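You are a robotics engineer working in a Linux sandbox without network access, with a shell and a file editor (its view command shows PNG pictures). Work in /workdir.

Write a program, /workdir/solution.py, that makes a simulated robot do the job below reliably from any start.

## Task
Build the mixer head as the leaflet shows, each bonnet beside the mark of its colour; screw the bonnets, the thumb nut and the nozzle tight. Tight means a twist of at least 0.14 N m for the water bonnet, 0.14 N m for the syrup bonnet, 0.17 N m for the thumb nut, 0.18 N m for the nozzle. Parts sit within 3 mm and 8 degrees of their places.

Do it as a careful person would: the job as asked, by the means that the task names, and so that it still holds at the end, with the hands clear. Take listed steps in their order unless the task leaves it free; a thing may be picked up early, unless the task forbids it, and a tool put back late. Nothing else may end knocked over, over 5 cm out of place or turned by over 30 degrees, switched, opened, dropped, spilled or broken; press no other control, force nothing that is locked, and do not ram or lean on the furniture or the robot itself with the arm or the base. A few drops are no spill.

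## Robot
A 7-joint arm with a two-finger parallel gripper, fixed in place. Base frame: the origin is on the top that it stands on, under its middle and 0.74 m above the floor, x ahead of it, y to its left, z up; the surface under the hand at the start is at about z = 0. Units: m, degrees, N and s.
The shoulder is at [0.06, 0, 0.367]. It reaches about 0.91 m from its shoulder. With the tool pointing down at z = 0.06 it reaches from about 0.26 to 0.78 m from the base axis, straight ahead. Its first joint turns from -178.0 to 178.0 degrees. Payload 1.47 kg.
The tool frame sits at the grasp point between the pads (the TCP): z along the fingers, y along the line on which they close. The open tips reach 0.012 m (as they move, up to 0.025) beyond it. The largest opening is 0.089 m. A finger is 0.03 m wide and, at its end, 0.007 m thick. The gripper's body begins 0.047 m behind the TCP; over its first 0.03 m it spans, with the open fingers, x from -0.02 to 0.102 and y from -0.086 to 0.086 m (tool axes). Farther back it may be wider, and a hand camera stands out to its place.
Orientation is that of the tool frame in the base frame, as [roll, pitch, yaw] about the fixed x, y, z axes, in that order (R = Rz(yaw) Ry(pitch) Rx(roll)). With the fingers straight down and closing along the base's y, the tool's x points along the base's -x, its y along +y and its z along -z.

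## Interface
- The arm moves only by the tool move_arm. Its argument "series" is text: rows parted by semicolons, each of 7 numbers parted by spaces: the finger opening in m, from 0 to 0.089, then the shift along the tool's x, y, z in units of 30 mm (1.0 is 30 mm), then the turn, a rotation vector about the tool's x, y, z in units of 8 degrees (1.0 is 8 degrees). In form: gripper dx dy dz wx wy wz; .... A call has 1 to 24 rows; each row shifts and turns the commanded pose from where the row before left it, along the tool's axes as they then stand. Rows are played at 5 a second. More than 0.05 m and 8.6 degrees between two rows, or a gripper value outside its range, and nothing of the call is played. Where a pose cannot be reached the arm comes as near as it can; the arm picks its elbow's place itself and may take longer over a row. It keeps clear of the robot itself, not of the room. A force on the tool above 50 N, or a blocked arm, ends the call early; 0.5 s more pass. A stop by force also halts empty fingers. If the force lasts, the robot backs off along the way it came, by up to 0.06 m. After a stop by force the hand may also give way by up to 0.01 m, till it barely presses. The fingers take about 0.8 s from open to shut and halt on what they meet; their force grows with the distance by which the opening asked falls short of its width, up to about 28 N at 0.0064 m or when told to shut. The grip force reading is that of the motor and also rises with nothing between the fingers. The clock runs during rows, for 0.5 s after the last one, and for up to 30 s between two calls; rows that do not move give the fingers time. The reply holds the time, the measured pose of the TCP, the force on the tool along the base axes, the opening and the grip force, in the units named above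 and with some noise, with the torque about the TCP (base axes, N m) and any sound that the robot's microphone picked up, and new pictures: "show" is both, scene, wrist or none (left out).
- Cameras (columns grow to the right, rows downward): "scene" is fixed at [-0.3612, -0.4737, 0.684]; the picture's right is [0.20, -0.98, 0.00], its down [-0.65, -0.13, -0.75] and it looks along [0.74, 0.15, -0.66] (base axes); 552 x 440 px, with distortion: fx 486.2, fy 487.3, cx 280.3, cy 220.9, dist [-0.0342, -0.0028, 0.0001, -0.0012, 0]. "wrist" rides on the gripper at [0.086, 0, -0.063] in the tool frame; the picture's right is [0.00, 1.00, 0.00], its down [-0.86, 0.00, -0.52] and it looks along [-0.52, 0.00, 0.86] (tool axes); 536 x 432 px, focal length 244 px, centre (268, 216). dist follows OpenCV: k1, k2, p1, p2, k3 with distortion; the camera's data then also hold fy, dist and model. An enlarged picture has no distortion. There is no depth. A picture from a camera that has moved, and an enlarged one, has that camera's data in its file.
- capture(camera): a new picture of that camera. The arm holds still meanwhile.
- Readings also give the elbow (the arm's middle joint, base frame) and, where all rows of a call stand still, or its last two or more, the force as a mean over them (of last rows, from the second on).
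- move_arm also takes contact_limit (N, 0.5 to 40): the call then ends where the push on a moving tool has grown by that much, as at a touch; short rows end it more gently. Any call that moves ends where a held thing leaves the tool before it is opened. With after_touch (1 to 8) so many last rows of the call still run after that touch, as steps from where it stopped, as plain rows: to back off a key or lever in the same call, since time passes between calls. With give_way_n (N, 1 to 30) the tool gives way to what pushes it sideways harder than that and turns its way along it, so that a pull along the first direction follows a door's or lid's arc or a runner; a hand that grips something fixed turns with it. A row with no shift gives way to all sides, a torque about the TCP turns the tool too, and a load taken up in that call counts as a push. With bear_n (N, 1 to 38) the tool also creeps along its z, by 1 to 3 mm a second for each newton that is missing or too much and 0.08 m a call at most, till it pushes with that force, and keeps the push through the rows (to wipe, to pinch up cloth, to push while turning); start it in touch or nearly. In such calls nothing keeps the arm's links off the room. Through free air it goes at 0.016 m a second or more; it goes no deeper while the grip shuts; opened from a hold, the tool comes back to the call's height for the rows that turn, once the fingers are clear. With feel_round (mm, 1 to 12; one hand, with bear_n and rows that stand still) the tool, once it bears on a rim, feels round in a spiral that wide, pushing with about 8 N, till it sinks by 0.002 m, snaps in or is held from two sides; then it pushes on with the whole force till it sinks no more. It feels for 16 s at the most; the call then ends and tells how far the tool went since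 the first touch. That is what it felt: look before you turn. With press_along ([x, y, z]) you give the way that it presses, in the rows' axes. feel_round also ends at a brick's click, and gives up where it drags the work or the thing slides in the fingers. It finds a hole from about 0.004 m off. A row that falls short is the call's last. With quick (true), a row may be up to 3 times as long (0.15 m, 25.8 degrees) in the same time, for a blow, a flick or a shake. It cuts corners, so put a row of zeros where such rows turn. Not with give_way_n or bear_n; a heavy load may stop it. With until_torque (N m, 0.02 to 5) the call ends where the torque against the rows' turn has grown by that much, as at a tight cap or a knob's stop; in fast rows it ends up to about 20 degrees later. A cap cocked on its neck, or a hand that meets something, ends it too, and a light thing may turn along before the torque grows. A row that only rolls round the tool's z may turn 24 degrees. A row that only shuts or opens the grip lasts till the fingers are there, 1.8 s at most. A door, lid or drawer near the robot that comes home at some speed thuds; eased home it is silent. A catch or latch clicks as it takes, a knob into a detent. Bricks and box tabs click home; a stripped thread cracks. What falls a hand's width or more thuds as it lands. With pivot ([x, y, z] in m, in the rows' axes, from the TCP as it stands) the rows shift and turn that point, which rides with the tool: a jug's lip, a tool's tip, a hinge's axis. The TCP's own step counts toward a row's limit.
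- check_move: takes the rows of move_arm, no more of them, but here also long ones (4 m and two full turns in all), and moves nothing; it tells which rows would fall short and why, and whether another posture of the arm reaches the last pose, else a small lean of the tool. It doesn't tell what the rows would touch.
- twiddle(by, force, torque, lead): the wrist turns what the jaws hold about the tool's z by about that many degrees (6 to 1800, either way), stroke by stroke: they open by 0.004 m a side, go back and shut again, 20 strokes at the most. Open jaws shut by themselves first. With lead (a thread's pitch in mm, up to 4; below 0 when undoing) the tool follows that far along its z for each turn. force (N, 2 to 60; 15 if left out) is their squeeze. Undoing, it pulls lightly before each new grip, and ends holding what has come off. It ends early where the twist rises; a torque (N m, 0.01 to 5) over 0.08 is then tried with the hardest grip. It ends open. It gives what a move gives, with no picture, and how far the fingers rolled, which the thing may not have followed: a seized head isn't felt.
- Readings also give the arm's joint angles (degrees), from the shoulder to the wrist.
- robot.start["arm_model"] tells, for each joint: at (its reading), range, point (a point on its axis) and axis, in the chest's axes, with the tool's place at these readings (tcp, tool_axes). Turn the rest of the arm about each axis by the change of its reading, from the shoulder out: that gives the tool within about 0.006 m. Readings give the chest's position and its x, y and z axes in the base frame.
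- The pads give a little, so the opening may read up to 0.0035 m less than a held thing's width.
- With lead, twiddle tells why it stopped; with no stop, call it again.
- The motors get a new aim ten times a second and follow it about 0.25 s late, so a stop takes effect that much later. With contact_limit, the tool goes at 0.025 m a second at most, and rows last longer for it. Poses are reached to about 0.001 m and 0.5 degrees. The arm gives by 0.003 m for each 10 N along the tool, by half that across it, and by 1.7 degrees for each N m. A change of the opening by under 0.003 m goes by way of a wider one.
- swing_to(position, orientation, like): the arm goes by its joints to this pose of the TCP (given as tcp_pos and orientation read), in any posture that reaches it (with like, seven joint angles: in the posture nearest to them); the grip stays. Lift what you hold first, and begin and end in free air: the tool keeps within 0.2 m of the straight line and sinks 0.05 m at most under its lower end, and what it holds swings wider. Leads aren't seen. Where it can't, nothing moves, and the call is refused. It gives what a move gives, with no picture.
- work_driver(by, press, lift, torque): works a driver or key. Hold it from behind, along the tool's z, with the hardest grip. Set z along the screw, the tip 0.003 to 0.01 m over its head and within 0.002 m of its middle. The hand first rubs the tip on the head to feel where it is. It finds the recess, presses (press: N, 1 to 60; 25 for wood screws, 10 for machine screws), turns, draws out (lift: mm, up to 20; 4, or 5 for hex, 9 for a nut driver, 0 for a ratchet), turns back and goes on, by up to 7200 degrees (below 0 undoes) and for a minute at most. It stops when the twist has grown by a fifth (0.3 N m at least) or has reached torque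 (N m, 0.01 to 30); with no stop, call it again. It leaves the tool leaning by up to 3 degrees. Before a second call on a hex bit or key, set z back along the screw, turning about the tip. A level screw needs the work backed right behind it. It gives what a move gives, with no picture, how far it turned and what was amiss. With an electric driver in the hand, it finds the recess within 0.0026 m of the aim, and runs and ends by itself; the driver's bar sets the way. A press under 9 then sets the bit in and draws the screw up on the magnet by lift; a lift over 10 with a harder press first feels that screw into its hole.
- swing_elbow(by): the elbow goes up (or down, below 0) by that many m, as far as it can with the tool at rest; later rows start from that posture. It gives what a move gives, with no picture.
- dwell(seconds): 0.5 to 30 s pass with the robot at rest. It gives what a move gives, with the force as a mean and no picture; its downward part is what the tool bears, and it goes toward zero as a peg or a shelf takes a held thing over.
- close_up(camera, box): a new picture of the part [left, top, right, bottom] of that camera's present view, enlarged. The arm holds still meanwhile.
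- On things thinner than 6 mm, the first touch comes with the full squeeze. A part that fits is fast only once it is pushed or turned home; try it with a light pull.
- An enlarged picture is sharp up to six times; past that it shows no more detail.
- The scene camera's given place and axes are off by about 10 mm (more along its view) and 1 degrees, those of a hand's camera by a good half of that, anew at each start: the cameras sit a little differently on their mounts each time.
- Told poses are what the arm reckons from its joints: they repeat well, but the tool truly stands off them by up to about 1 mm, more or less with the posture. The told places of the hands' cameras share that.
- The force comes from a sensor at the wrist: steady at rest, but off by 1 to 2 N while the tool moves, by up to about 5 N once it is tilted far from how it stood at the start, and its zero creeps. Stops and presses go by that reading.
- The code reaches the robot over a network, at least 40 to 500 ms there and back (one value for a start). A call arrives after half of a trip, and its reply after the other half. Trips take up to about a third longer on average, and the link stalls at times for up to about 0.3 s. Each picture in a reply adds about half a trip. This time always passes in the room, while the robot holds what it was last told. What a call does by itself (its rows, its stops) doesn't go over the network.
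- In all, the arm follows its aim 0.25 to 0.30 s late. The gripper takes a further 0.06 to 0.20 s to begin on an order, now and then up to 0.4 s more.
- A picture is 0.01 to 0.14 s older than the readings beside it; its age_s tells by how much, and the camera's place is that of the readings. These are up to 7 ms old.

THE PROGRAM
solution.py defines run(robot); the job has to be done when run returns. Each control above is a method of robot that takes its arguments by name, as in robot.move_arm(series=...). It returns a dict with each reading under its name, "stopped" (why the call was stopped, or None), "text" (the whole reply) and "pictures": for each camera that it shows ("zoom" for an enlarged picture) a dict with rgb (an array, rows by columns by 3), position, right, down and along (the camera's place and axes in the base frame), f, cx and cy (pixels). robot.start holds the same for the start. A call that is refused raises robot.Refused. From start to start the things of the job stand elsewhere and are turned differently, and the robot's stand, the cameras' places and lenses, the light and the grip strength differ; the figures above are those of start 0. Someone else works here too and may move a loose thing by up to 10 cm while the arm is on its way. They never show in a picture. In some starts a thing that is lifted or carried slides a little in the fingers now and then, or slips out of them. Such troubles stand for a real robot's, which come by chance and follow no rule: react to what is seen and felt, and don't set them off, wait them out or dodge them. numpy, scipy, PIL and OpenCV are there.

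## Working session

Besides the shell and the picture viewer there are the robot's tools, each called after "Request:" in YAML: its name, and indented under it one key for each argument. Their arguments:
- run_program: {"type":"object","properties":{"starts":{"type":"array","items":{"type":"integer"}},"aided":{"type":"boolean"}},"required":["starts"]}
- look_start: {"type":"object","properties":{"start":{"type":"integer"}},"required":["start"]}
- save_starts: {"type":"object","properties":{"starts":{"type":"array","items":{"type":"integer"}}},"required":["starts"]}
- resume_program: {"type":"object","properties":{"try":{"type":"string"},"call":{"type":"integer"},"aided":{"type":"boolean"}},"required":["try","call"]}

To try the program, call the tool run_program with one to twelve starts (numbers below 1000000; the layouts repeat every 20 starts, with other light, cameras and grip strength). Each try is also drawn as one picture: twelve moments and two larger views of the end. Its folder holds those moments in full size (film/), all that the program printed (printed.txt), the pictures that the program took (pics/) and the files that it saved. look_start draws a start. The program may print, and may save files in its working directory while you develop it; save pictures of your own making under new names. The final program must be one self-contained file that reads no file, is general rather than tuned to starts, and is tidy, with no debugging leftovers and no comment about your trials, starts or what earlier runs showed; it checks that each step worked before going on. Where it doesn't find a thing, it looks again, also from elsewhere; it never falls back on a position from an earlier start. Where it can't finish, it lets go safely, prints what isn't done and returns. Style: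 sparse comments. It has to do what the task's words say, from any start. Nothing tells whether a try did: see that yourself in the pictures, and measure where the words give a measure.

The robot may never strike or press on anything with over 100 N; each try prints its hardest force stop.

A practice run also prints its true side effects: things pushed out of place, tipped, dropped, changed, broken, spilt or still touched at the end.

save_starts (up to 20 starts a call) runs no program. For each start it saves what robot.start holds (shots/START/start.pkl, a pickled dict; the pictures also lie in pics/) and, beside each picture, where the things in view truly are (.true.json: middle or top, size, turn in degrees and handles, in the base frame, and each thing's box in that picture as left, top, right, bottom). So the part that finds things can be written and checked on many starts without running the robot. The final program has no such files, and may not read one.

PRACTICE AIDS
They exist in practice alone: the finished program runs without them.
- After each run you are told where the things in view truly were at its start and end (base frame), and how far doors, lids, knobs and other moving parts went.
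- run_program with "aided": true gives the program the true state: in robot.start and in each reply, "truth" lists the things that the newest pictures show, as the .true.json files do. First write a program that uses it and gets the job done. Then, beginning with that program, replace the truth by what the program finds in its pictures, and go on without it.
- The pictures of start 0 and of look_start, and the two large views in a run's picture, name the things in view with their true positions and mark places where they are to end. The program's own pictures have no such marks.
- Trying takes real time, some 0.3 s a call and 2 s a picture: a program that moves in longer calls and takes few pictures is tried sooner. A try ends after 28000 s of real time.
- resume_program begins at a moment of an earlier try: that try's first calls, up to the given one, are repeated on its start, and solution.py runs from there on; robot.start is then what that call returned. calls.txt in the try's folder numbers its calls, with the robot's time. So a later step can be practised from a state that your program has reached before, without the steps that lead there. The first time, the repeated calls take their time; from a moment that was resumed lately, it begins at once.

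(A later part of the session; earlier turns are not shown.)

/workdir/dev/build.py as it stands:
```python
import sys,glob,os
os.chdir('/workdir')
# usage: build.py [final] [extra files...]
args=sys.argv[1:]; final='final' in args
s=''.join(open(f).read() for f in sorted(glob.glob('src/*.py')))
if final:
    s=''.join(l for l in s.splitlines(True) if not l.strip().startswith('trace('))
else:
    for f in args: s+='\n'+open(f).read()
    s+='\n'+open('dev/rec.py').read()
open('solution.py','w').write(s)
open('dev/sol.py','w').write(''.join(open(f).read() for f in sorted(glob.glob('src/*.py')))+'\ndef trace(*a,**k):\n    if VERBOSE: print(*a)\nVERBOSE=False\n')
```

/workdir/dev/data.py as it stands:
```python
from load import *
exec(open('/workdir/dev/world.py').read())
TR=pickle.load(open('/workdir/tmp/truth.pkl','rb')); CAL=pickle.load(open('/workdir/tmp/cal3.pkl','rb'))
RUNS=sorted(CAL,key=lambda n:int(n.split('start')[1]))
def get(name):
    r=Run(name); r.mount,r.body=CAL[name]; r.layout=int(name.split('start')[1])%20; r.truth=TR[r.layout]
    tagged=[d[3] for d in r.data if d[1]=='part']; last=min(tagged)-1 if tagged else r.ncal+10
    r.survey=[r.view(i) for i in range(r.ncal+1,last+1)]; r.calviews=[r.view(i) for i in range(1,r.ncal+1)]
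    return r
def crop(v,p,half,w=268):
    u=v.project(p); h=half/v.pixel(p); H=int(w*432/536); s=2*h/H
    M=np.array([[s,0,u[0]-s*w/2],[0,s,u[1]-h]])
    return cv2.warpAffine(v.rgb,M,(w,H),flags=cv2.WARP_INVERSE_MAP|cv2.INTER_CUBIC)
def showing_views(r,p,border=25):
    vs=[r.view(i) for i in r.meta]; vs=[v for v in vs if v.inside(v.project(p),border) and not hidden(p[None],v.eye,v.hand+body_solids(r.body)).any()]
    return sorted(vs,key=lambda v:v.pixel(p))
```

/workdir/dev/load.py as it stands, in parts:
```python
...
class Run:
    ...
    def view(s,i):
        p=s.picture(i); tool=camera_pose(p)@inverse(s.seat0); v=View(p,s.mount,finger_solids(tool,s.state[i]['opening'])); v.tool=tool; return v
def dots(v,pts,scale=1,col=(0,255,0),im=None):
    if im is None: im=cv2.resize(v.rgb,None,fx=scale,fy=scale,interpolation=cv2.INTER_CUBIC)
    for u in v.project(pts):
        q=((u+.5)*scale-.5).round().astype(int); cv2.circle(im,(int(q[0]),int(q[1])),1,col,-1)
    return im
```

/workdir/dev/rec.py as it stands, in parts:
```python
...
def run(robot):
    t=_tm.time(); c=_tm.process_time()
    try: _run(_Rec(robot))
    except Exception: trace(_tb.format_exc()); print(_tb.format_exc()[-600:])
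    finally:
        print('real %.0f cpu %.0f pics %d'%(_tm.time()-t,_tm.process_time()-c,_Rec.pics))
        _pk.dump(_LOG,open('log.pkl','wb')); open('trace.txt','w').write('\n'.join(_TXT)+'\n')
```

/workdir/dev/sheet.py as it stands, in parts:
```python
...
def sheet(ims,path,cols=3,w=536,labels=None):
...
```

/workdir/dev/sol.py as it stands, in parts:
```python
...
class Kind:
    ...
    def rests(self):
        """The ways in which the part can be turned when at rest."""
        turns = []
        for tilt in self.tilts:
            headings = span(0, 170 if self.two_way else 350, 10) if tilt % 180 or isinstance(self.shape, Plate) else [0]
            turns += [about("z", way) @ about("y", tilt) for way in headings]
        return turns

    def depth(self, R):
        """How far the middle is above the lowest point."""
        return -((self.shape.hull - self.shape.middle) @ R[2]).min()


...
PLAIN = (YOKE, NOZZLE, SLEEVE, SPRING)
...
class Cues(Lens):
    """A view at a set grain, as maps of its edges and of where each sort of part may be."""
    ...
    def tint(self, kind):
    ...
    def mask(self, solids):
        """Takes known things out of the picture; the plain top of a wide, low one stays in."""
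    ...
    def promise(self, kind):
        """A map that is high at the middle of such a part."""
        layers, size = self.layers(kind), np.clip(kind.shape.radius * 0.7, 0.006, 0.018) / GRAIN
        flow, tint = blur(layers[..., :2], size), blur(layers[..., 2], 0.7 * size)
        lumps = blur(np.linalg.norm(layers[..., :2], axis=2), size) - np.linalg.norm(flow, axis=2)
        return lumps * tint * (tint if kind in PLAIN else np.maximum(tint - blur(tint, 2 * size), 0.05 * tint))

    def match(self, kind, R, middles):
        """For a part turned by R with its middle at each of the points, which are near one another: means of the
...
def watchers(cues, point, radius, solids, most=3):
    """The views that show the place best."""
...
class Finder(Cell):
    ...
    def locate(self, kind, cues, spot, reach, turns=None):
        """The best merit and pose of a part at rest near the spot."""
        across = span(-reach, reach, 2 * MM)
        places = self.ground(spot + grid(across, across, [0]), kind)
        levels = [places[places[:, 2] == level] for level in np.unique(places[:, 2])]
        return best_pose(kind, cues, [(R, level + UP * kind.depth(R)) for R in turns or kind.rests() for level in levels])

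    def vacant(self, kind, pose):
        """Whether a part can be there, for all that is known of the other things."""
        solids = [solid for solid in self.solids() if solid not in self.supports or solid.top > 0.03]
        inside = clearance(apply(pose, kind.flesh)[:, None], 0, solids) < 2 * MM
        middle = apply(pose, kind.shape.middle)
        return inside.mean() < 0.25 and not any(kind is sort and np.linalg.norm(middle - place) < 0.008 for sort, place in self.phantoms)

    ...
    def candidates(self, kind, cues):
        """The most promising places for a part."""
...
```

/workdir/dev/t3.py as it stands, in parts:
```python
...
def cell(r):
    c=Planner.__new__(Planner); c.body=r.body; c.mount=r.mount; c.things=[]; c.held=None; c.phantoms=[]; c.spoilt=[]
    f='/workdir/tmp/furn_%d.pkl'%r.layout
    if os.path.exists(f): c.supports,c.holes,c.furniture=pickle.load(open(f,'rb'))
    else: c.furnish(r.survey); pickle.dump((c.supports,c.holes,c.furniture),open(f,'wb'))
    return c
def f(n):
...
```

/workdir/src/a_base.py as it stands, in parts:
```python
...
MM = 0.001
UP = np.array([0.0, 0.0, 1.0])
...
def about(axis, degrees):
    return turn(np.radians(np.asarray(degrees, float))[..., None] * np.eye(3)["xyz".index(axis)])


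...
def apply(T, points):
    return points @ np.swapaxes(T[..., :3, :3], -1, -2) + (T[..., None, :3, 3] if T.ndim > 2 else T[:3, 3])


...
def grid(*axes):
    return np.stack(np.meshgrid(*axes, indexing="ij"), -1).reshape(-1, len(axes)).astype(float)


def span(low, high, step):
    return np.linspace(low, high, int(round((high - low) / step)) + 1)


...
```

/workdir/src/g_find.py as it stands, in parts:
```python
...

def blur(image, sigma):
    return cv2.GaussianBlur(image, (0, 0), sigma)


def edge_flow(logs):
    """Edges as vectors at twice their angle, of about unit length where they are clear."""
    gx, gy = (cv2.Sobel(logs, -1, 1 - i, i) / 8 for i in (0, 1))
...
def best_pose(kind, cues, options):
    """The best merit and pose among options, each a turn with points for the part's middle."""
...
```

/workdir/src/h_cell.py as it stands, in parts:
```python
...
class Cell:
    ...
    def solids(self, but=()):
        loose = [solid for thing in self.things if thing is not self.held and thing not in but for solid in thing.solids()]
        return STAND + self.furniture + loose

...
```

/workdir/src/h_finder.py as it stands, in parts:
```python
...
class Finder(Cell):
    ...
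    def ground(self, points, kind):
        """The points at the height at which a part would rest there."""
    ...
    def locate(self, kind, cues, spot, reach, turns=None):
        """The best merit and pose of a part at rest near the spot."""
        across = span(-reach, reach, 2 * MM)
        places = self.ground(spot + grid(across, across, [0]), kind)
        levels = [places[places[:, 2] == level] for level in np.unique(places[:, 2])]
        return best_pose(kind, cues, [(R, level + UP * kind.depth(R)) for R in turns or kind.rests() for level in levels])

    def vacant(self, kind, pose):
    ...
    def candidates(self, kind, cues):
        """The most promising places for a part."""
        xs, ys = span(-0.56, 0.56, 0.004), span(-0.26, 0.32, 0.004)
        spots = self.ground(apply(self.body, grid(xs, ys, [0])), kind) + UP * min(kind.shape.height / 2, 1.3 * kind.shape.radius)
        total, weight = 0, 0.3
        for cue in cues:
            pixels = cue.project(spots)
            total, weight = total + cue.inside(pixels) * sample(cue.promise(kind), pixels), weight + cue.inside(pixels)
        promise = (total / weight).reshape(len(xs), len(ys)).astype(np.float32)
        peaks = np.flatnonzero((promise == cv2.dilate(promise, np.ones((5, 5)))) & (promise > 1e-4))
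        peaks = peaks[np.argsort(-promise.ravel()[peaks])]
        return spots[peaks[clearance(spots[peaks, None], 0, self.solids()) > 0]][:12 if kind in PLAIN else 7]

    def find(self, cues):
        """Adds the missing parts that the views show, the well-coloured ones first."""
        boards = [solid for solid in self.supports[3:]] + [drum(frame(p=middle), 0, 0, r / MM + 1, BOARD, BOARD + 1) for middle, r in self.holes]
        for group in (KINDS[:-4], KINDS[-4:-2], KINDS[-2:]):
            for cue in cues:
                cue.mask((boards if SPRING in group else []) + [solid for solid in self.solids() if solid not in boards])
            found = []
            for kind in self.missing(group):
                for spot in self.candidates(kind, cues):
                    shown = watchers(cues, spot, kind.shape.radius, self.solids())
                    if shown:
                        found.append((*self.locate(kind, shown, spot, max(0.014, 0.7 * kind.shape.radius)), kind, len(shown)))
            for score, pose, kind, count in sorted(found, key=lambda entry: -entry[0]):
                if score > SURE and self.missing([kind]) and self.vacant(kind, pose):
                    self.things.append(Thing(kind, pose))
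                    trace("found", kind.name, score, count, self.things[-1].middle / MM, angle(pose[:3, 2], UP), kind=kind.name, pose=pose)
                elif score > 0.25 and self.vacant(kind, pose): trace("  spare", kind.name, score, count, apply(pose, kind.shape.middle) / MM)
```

```bash
cd /workdir/dev && cat > t4.py <<'E'
from t3 import *
ims=[];lab=[]
for n,name in (('008_start0','coil yoke'),('008_start5','ceramic sleeve'),('008_start1','nozzle')):
    r=get(n); c=cell(r); cues=[Cues(v,r.body[:3,3]) for v in r.survey]; k=NAMES[name]
    for q in cues: q.mask([s for s in c.solids() if s not in c.supports[3:]])
    for t in r.truth:
        if t['name']==name:
            p=np.array(t['centre']); w=watchers(cues,p,k.shape.radius,c.solids()); cand=c.candidates(k,cues)
            print(n,name,len(w),'cand d',np.sort(np.linalg.norm(cand-p,axis=1))[:2]/MM,np.linalg.norm(cand-p,axis=1).argmin()); 
            m,P=c.locate(k,w,p,.01); print('   ',m,c.vacant(k,P),apply(P,k.shape.middle)-p,[np.array(q.match(k,P[:3,:3],apply(P,k.shape.middle)[None]))[...,0].ravel() for q in w])
            q=w[0]; im=cv2.resize(q.view.rgb,q.size.tolist())*(0.5+.5*q.open[...,None]); pr=q.promise(k); 
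            ims+=[dots(q,cand,im=im.astype(np.uint8)),np.dstack([np.clip(np.linalg.norm(q.flow,axis=2)*255,0,255),np.clip(pr*1500,0,255),np.clip(q.tint(k)*90,0,255)]).astype(np.uint8)]
sheet(ims,'/workdir/tmp/a.png',4,375)
E
OMP_NUM_THREADS=1 timeout 300 python3 t4.py
```

```text
008_start0 coil yoke 3 cand d [39.37 46.31] 11
    0.7245286991106091 True [ 0.  0. -0.] [array([0.75, 1.  , 0.98, 1.  , 0.92, 1.  ], dtype=float32), array([0.81, 1.  , 0.98, 1.  , 0.7 , 1.  ], dtype=float32), array([0.66, 0.94, 0.81, 0.98, 0.58, 0.75], dtype=float32)]
008_start5 ceramic sleeve 2 cand d [ 13.48 116.53] 0
    0.7381262562717945 True [-0.  0.  0.] [array([0.76, 1.  , 0.89, 1.  , 0.83, 1.  ], dtype=float32), array([0.82, 1.  , 0.81, 1.  , 0.85, 1.  ], dtype=float32)]
008_start5 ceramic sleeve 3 cand d [20.44 66.18] 1
    0.5398064432921199 True [-0.  0. -0.] [array([0.63, 1.  , 0.95, 1.  , 0.51, 0.56], dtype=float32), array([0.44, 1.  , 0.94, 1.  , 0.51, 0.57], dtype=float32), array([0.28, 0.42, 0.7 , 0.73, 0.12, 0.12], dtype=float32)]
008_start1 nozzle 1 cand d [15.49 94.13] 11
    0.5446035594815422 True [-0.01  0.01 -0.03] [array([0.45, 0.74, 0.69, 0.71, 0.58, 0.62], dtype=float32)]
```

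View /workdir/tmp/a.png

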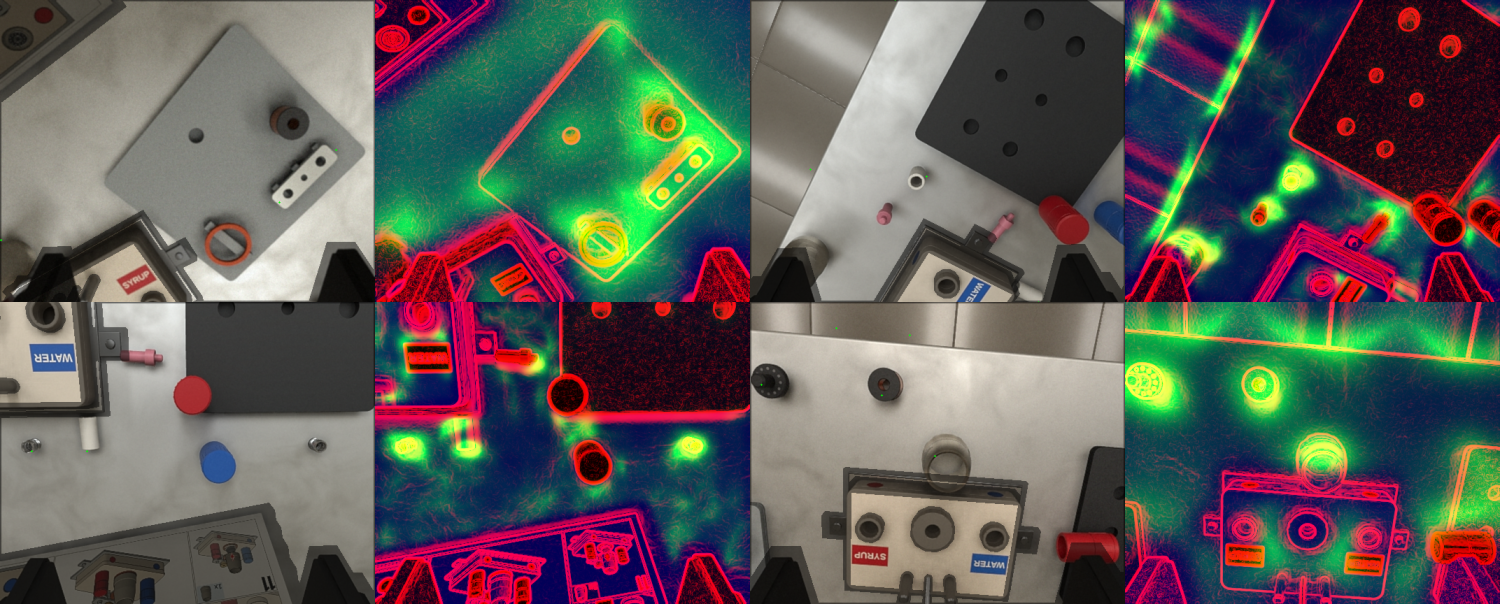

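```bash
cd /workdir && python3 - <<'E'
s=open('src/h_finder.py').read()
s=s.replace("self.locate(kind, shown, spot, max(0.014, 0.7 * kind.shape.radius))","self.locate(kind, shown, spot, max(0.022, kind.shape.radius) if kind in PLAIN else 0.014)")
s=s.replace('''        across = span(-reach, reach, 2 * MM)
        places = self.ground(spot + grid(across, across, [0]), kind)
        levels = [places[places[:, 2] == level] for level in np.unique(places[:, 2])]
        return best_pose(kind, cues, [(R, level + UP * kind.depth(R)) for R in turns or kind.rests() for level in levels])
''','''        turns = turns or kind.rests()
        for across in (span(-reach, reach, max(2 * MM, reach / 11)), span(-4 * MM, 4 * MM, MM)):
            places = self.ground(spot + grid(across, across, [0]), kind)
            score, pose = best_pose(kind, cues, [(R, places + UP * kind.depth(R)) for R in turns])
            spot = apply(pose, kind.shape.middle)
            turns = [about("z", aside) @ pose[:3, :3] for aside in (0, -4, 4)]
        return score, pose
''')
s=s.replace('''        xs, ys = span(-0.56, 0.56, 0.004), span(-0.26, 0.32, 0.004)''','''        xs, ys = span(-0.56, 0.56, 0.005), span(-0.25, 0.32, 0.005)''')
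open('src/h_finder.py','w').write(s)
s=open('src/g_find.py').read()
s=s.replace('''def blur(image, sigma):
    return cv2.GaussianBlur(image, (0, 0), sigma)
''','''def blur(image, sigma):
    if sigma < 6:
        return cv2.GaussianBlur(image, (0, 0), sigma)
    small = cv2.resize(image, None, fx=0.25, fy=0.25, interpolation=cv2.INTER_AREA)
    return cv2.resize(cv2.GaussianBlur(small, (0, 0), sigma / 4), image.shape[1::-1])
''')
open('src/g_find.py','w').write(s)
E
python3 dev/build.py; cd dev; OMP_NUM_THREADS=1 timeout 570 python3 -c "
from t3 import *
import cProfile,pstats
cProfile.run('print(f(\"008_start5\"))','/tmp/p'); pstats.Stats('/tmp/p').sort_stats('tottime').print_stats(9)
" | cut -c1-200 | grep -v "^$" | tail -16
```

```text
start5 24s [nozzle 0.40 n1] [nozzle 0.38 n1] [nozzle 0.38 n2] [sleeve 0.41 n1]
Wed Dec 23 15:03:58 2026    /tmp/p
         4913682 function calls (4913664 primitive calls) in 24.228 seconds
   Ordered by: internal time
   List reduced from 410 to 9 due to restriction <9>
   ncalls  tottime  percall  cumtime  percall filename:lineno(function)
   124946    8.522    0.000    8.522    0.000 {method 'reduce' of 'numpy.ufunc' objects}
     5568    4.764    0.001   20.166    0.004 /workdir/dev/sol.py:866(match)
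     5678    2.399    0.000    2.399    0.000 {remap}
    48986    0.696    0.000    1.040    0.000 /workdir/dev/sol.py:365(ring)
     5568    0.567    0.000    1.473    0.000 /workdir/dev/sol.py:512(seen)
    35672    0.429    0.000    0.442    0.000 /workdir/dev/sol.py:308(project)
     5085    0.372    0.000    2.785    0.001 /workdir/dev/sol.py:556(curves)
     5085    0.369    0.000    0.586    0.000 /workdir/dev/sol.py:551(contains)
```

```bash
cd /workdir; wc -l src/*.py dev/*.py; cat src/a_base.py src/b_arm.py
```

```text
   217 src/a_base.py
    67 src/b_arm.py
   132 src/c_view.py
    83 src/d_body.py
   178 src/e_shapes.py
   111 src/f_parts.py
   164 src/g_find.py
   136 src/h_cell.py
   153 src/h_finder.py
   177 src/i_plan.py
    63 dev/bodycal.py
    43 dev/bodycal2.py
    12 dev/build.py
    16 dev/data.py
    44 dev/fit0.py
    36 dev/kin.py
    38 dev/lay.py
    27 dev/load.py
    12 dev/montage.py
    25 dev/plantest.py
    42 dev/prof.py
    42 dev/prof2.py
    28 dev/rec.py
    12 dev/recal.py
     9 dev/sheet.py
     2 dev/snap.py
  1422 dev/sol.py
    17 dev/t1.py
    12 dev/t2.py
    25 dev/t3.py
    13 dev/t4.py
     1 dev/tab.py
    29 dev/table.py
    16 dev/world.py
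    76 dev/x1.py
    87 dev/x2.py
    12 dev/x3.py
    66 dev/x4.py
     7 dev/x5.py
    28 dev/x5_old.py
    46 dev/x6.py
  3726 total
"""Builds the mixer head: finds the parts, stands them up where needed, fits them and screws them tight."""
import cv2
import numpy as np
from scipy.spatial.transform import Rotation

MM = 0.001
UP = np.array([0.0, 0.0, 1.0])


class Trouble(Exception):
    """A step did not work; it may be tried again."""


def unit(v):
    return v / (np.linalg.norm(v, axis=-1, keepdims=True) + 1e-12)


def cross(a, b):
    i, j = [1, 2, 0], [2, 0, 1]
    return a[..., i] * b[..., j] - a[..., j] * b[..., i]


def frame(R=np.eye(3), p=(0, 0, 0)):
    R, p = np.asarray(R, float), np.asarray(p, float)
    T = np.zeros(np.broadcast_shapes(R.shape[:-2], p.shape[:-1]) + (4, 4))
    T[..., :3, :3], T[..., :3, 3], T[..., 3, 3] = R, p, 1
    return T


def turn(vector):
    return Rotation.from_rotvec(vector).as_matrix()


def about(axis, degrees):
    return turn(np.radians(np.asarray(degrees, float))[..., None] * np.eye(3)["xyz".index(axis)])


def flat(x, y, yaw=0.0, z=0.0):
    return frame(about("z", yaw), (x, y, z))


def moved(T, shift):
    return frame(p=shift) @ T


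def apply(T, points):
    return points @ np.swapaxes(T[..., :3, :3], -1, -2) + (T[..., None, :3, 3] if T.ndim > 2 else T[:3, 3])


def inverse(T):
    return np.linalg.inv(T)


def gap(a, b):
    return np.linalg.norm(a[:3, 3] - b[:3, 3])


def heading(v):
    return np.degrees(np.arctan2(v[..., 1], v[..., 0]))


def angle(a, b):
    return np.degrees(np.arccos(np.clip((unit(a) * unit(b)).sum(-1), -1, 1)))


def swing_onto(a, b):
    """The smallest rotation that takes direction a to direction b."""
    normal = cross(a, b)
    if np.linalg.norm(normal) < 1e-9:
        normal = cross(a, np.eye(3)[np.argmin(np.abs(a))])
    return turn(unit(normal) * np.radians(angle(a, b)))


def grid(*axes):
    return np.stack(np.meshgrid(*axes, indexing="ij"), -1).reshape(-1, len(axes)).astype(float)


def span(low, high, step):
    return np.linspace(low, high, int(round((high - low) / step)) + 1)


# ---------------------------------------------------------------- kinematics

SHOULDER = np.array([0.06, 0.0, 0.367])
LINKS = np.array([[0, 0, 0], [0, 0, 0.293], [0.0525, 0, 0], [-0.0775, 0, 0.3425], [0, 0, 0],
                  [-0.076, 0, 0.097], [0, 0, 0.1498]])
JOINT_LOW = np.array([-150, -100, -170, 24, -120, -85, -163])
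JOINT_HIGH = np.array([150, 110, 170, 174, 120, 165, 163])
DOWN = about("y", 180)


def forward(joints):
    """Tool poses and the places of the joints for rows of joint angles."""
    q = np.radians(np.atleast_2d(joints))
    R, p, places = np.tile(np.eye(3), (len(q), 1, 1)), np.tile(SHOULDER, (len(q), 1)), []
    for i, link in enumerate(LINKS):
        c, s = np.cos(q[:, i, None]), np.sin(q[:, i, None])
        a, b = (2, 0) if i % 2 else (0, 1)
        R[:, :, a], R[:, :, b] = c * R[:, :, a] + s * R[:, :, b], c * R[:, :, b] - s * R[:, :, a]
        places.append(p)
        p = p + R @ link
    return frame(R * [-1, -1, 1], p), np.stack(places, 1)


def posture(poses):
    """Elbow-up joint angles for tool poses, and whether they reach them."""
    def between(a, b, normal):
        return np.arctan2((cross(a, b) * normal).sum(1), (a * b).sum(1))

    T = poses.reshape(-1, 4, 4)
    z = T[:, :3, 2]
    heel = T[:, :3, 3] - SHOULDER - (LINKS[5, 2] + LINKS[6, 2]) * z
    upper, fore = np.hypot(LINKS[2, 0], LINKS[1, 2]), np.hypot(LINKS[3, 0], LINKS[3, 2])
    kink, crook = np.arctan2(LINKS[2, 0], LINKS[1, 2]), np.arctan2(-LINKS[3, 0], LINKS[3, 2])
    y6 = unit(cross(UP, T[:, :3, 3] - SHOULDER))
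    for _ in range(16):
        wrist = heel - LINKS[5, 0] * unit(cross(y6, z))
        q1, out = np.arctan2(wrist[:, 1], wrist[:, 0]), np.hypot(wrist[:, 0], wrist[:, 1])
        bend = np.arccos(np.clip(((wrist ** 2).sum(1) - upper ** 2 - fore ** 2) / (2 * upper * fore), -1, 1))
        q2 = np.arctan2(out, wrist[:, 2]) - np.arctan2(fore * np.sin(bend), upper + fore * np.cos(bend)) - kink
        q4 = bend + kink + crook
        y4 = np.stack([-np.sin(q1), np.cos(q1), 0 * q1], 1)
        z5 = np.sin(q2 + q4)[:, None] * cross(y4, UP) + np.cos(q2 + q4)[:, None] * UP
        hinge = cross(z5, z)
        hinge *= np.where((hinge * y4).sum(1) < 0, -1, 1)[:, None]
        y6 = unit(y6 + unit(hinge + 1e-4 * y4))
    q = np.degrees(np.stack([q1, q2, 0 * q1, q4, between(y4, y6, z5), between(z5, z, y6),
                             between(y6, -T[:, :3, 1], z)], 1))
    miss = np.linalg.norm(forward(q)[0][:, :3, 3] - T[:, :3, 3], axis=1)
    return q, (miss < 3 * MM) & ((q > JOINT_LOW) & (q < JOINT_HIGH)).all(1)


# ---------------------------------------------------------------- shapes of the hand and of obstacles

FULL_OPEN = 0.089


def tip_depth(opening):
    """How far the finger tips stand beyond the TCP; they travel on an arc."""
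    return -0.03004 + np.sqrt(0.055 ** 2 - (opening / 2 - 0.009) ** 2)


def hand_balls(opening):
    """The hand as rows of x, y, z and radius in the tool frame."""
    half, tip = opening / 2 / MM, tip_depth(opening) / MM
    rim = [(x, 0) for x in span(-11, 11, 4.4)] + [(s * 13.9, -1.2) for s in (-1, 1)]
    rim += [(s * 15, -z) for s in (-1, 1) for z in (4, 9, 15, 22, 30, 39)]
    finger = [(x, half + y, tip + z, 0) for x, z in rim for y in (0, 7)]
    finger += [(x, half + 8.5, tip - z, 4.5) for x in (-3.5, 3.5) for z in (12, 19, 26, 33)]
    finger += [(x, half + 11, tip - 46, 9) for x in (-6, 6)]
    finger += [(0, half + 25, tip - 56, 10), (0, 46 + 0.72 * half, -44 - 0.45 * half, 11)]
    finger = np.array(finger)
    palm = [(0, y, -67, 22) for y in (-32, -11, 11, 32)] + [(0, y, -100, 33) for y in (-20, 20)]
    palm += [(0, 0, -140, 46), (-42, 0, -90, 21), (-42, 0, -110, 21), (92, 0, -74, 23), (70, 0, -92, 11), (52, 0, -106, 11)]
    return np.vstack([finger, finger * [1, -1, 1, 1], palm]) * MM


def arm_balls(joints):
    """Middles of balls, 5.5 cm in radius, along the arm from the elbow on."""
    T, at = forward(joints)
    knee = at[:, 6] - LINKS[5, 2] * T[:, :3, 2]
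    chain = [(at[:, 3], at[:, 4], 7), (at[:, 4], knee, 2), (knee, at[:, 6], 3)]
    return np.stack([a + (b - a) * i / n for a, b, n in chain for i in range(n)] + [at[:, 6]], 1)


class Solid:
    """A box, or a cylinder along its z when given two half sizes."""

    def __init__(self, pose, half):
        self.pose, self.half = pose, np.asarray(half, float)
        self.top = pose[2, 3] + np.abs(pose[2, :3]) @ self.half[[0, -2, -1]]

    def corners(self, margin):
        ends = grid((-1, 1), (-1, 1), (-1, 1)) if len(self.half) == 3 else np.vstack([ring(0, 0, z, 1.03, 12)[:, :3] for z in (-1, 1)])
        return apply(self.pose, ends * (self.half[[0, -2, -1]] + margin))

    def distance(self, points):
        x, y, z = np.abs(self.pose[:3, :3].T @ (points.reshape(-1, 3) - self.pose[:3, 3]).T)
        x, y = (np.sqrt(x * x + y * y) - self.half[0], -1.0) if len(self.half) == 2 else (x - self.half[0], y - self.half[1])
        z = z - self.half[-1]
        outside = np.sqrt(np.maximum(x, 0) ** 2 + np.maximum(y, 0) ** 2 + np.maximum(z, 0) ** 2)
        return (outside + np.minimum(np.maximum(np.maximum(x, y), z), 0)).reshape(points.shape[:-1])


def block(T, x, y, z):
    """A box between limits in mm in the frame T."""
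    limits = np.array([x, y, z]) * MM
    return Solid(T @ frame(p=limits.mean(1)), np.diff(limits)[:, 0] / 2)


def drum(T, x, y, radius, low, high):
    return Solid(T @ frame(p=np.array([x, y, (low + high) / 2]) * MM), np.array([radius, (high - low) / 2]) * MM)


def finger_solids(tool, opening):
    half, tip = opening / 2 / MM, tip_depth(opening) / MM
    pieces = ((15, 0.5, 7, 40, 0), (9, 6, 14, 46, 7), (15, 1, 45, 75, 36))
    return [block(tool, (-x, x), sorted((s * (half + a), s * (half + b))), (tip - c, tip - d))
            for s in (-1, 1) for x, a, b, c, d in pieces]


def clearance(points, radii, solids, limit=0.03):
    """For each row of balls, its least distance from the solids, counted up to the limit."""
    least, radii = np.full(len(points), limit), np.broadcast_to(radii, points.shape[1])
    low, high, balls = points.min(0), points.max(0), np.swapaxes(points, 0, 1)
    middles, spread = (low + high) / 2, np.linalg.norm(high - low, axis=1) / 2 + radii
    for solid in solids:
        near = low[:, 2] - radii < solid.top + limit
        if near.any():
            near &= solid.distance(middles) < spread + limit
        if near.any():
            least = np.minimum(least, (solid.distance(balls[near]) - radii[near, None]).min(0))
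    return least


STAND = [block(np.eye(4), (-135, 150), (-160, 210), (66, 103)), drum(np.eye(4), 0, 0, 105, 0, 70),
         drum(np.eye(4), 60, 0, 70, 100, 430), drum(np.eye(4), -90, 140, 45, 100, 1200)]


# ---------------------------------------------------------------- the arm

class Arm:
    def __init__(self, robot):
        self.robot, self.state, self.grip = robot, robot.start, FULL_OPEN
        self.aim = self.pose

    @property
    def pose(self):
        R = Rotation.from_euler("xyz", self.state["orientation"], degrees=True).as_matrix()
        return frame(R, self.state["tcp_pos"])

    @property
    def joints(self):
        return np.array(self.state["joint angles"], float)

    @property
    def opening(self):
        return self.state["opening"]

    def call(self, name, **arguments):
        try:
            self.state = getattr(self.robot, name)(**arguments)
        except self.robot.Refused as refusal:
            raise Trouble(f"{name} was refused: {refusal}")
        self.aim = self.pose
        return self.state["stopped"]

    def arrived(self, goal):
        """Rows go on from the commanded pose, which the arm misses a little; tells why it stopped, if it did."""
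        if not self.state["stopped"] and np.abs(goal - self.pose)[:3, :3].max() < 0.02 and gap(goal, self.pose) < 2.5 * MM:
            self.aim = goal
        return self.state["stopped"]

    def rows(self, start, goal, step=0.04):
        shift = goal[:3, 3] - start[:3, 3]
        spin = Rotation.from_matrix(start[:3, :3].T @ goal[:3, :3]).as_rotvec()
        n = int(max(1, np.ceil(np.linalg.norm(shift) / step), np.ceil(np.degrees(np.linalg.norm(spin)) / 8)))
        return [[self.grip, *((start[:3, :3] @ turn(spin * i / n)).T @ shift / n / 0.03), *(np.degrees(spin) / n / 8)]
                for i in range(n)]

    def still(self, count=1):
        return [[self.grip, 0, 0, 0, 0, 0, 0]] * count

    def play(self, rows, **options):
        for i in range(0, len(rows), 24):
            series = ";".join(" ".join(f"{value:.5f}" for value in row) for row in rows[i:i + 24])
            if self.call("move_arm", series=series, **options):
                break
        return self.state["stopped"]

    def line(self, *goals, step=0.04, **options):
        """Straight moves through the goals; tells why they were stopped, if they were."""
        starts = (self.aim,) + goals
        self.play([row for a, b in zip(starts, goals) for row in self.rows(a, b, step)], **options)
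        return self.arrived(goals[-1])

    def swing(self, goal, joints):
        angles = Rotation.from_matrix(goal[:3, :3]).as_euler("xyz", degrees=True)
        self.call("swing_to", position=goal[:3, 3].tolist(), orientation=angles.tolist(), like=joints.tolist())
        return self.arrived(goal)

        self.grip = float(np.clip(opening, 0, FULL_OPEN))
        self.line(self.aim)
```

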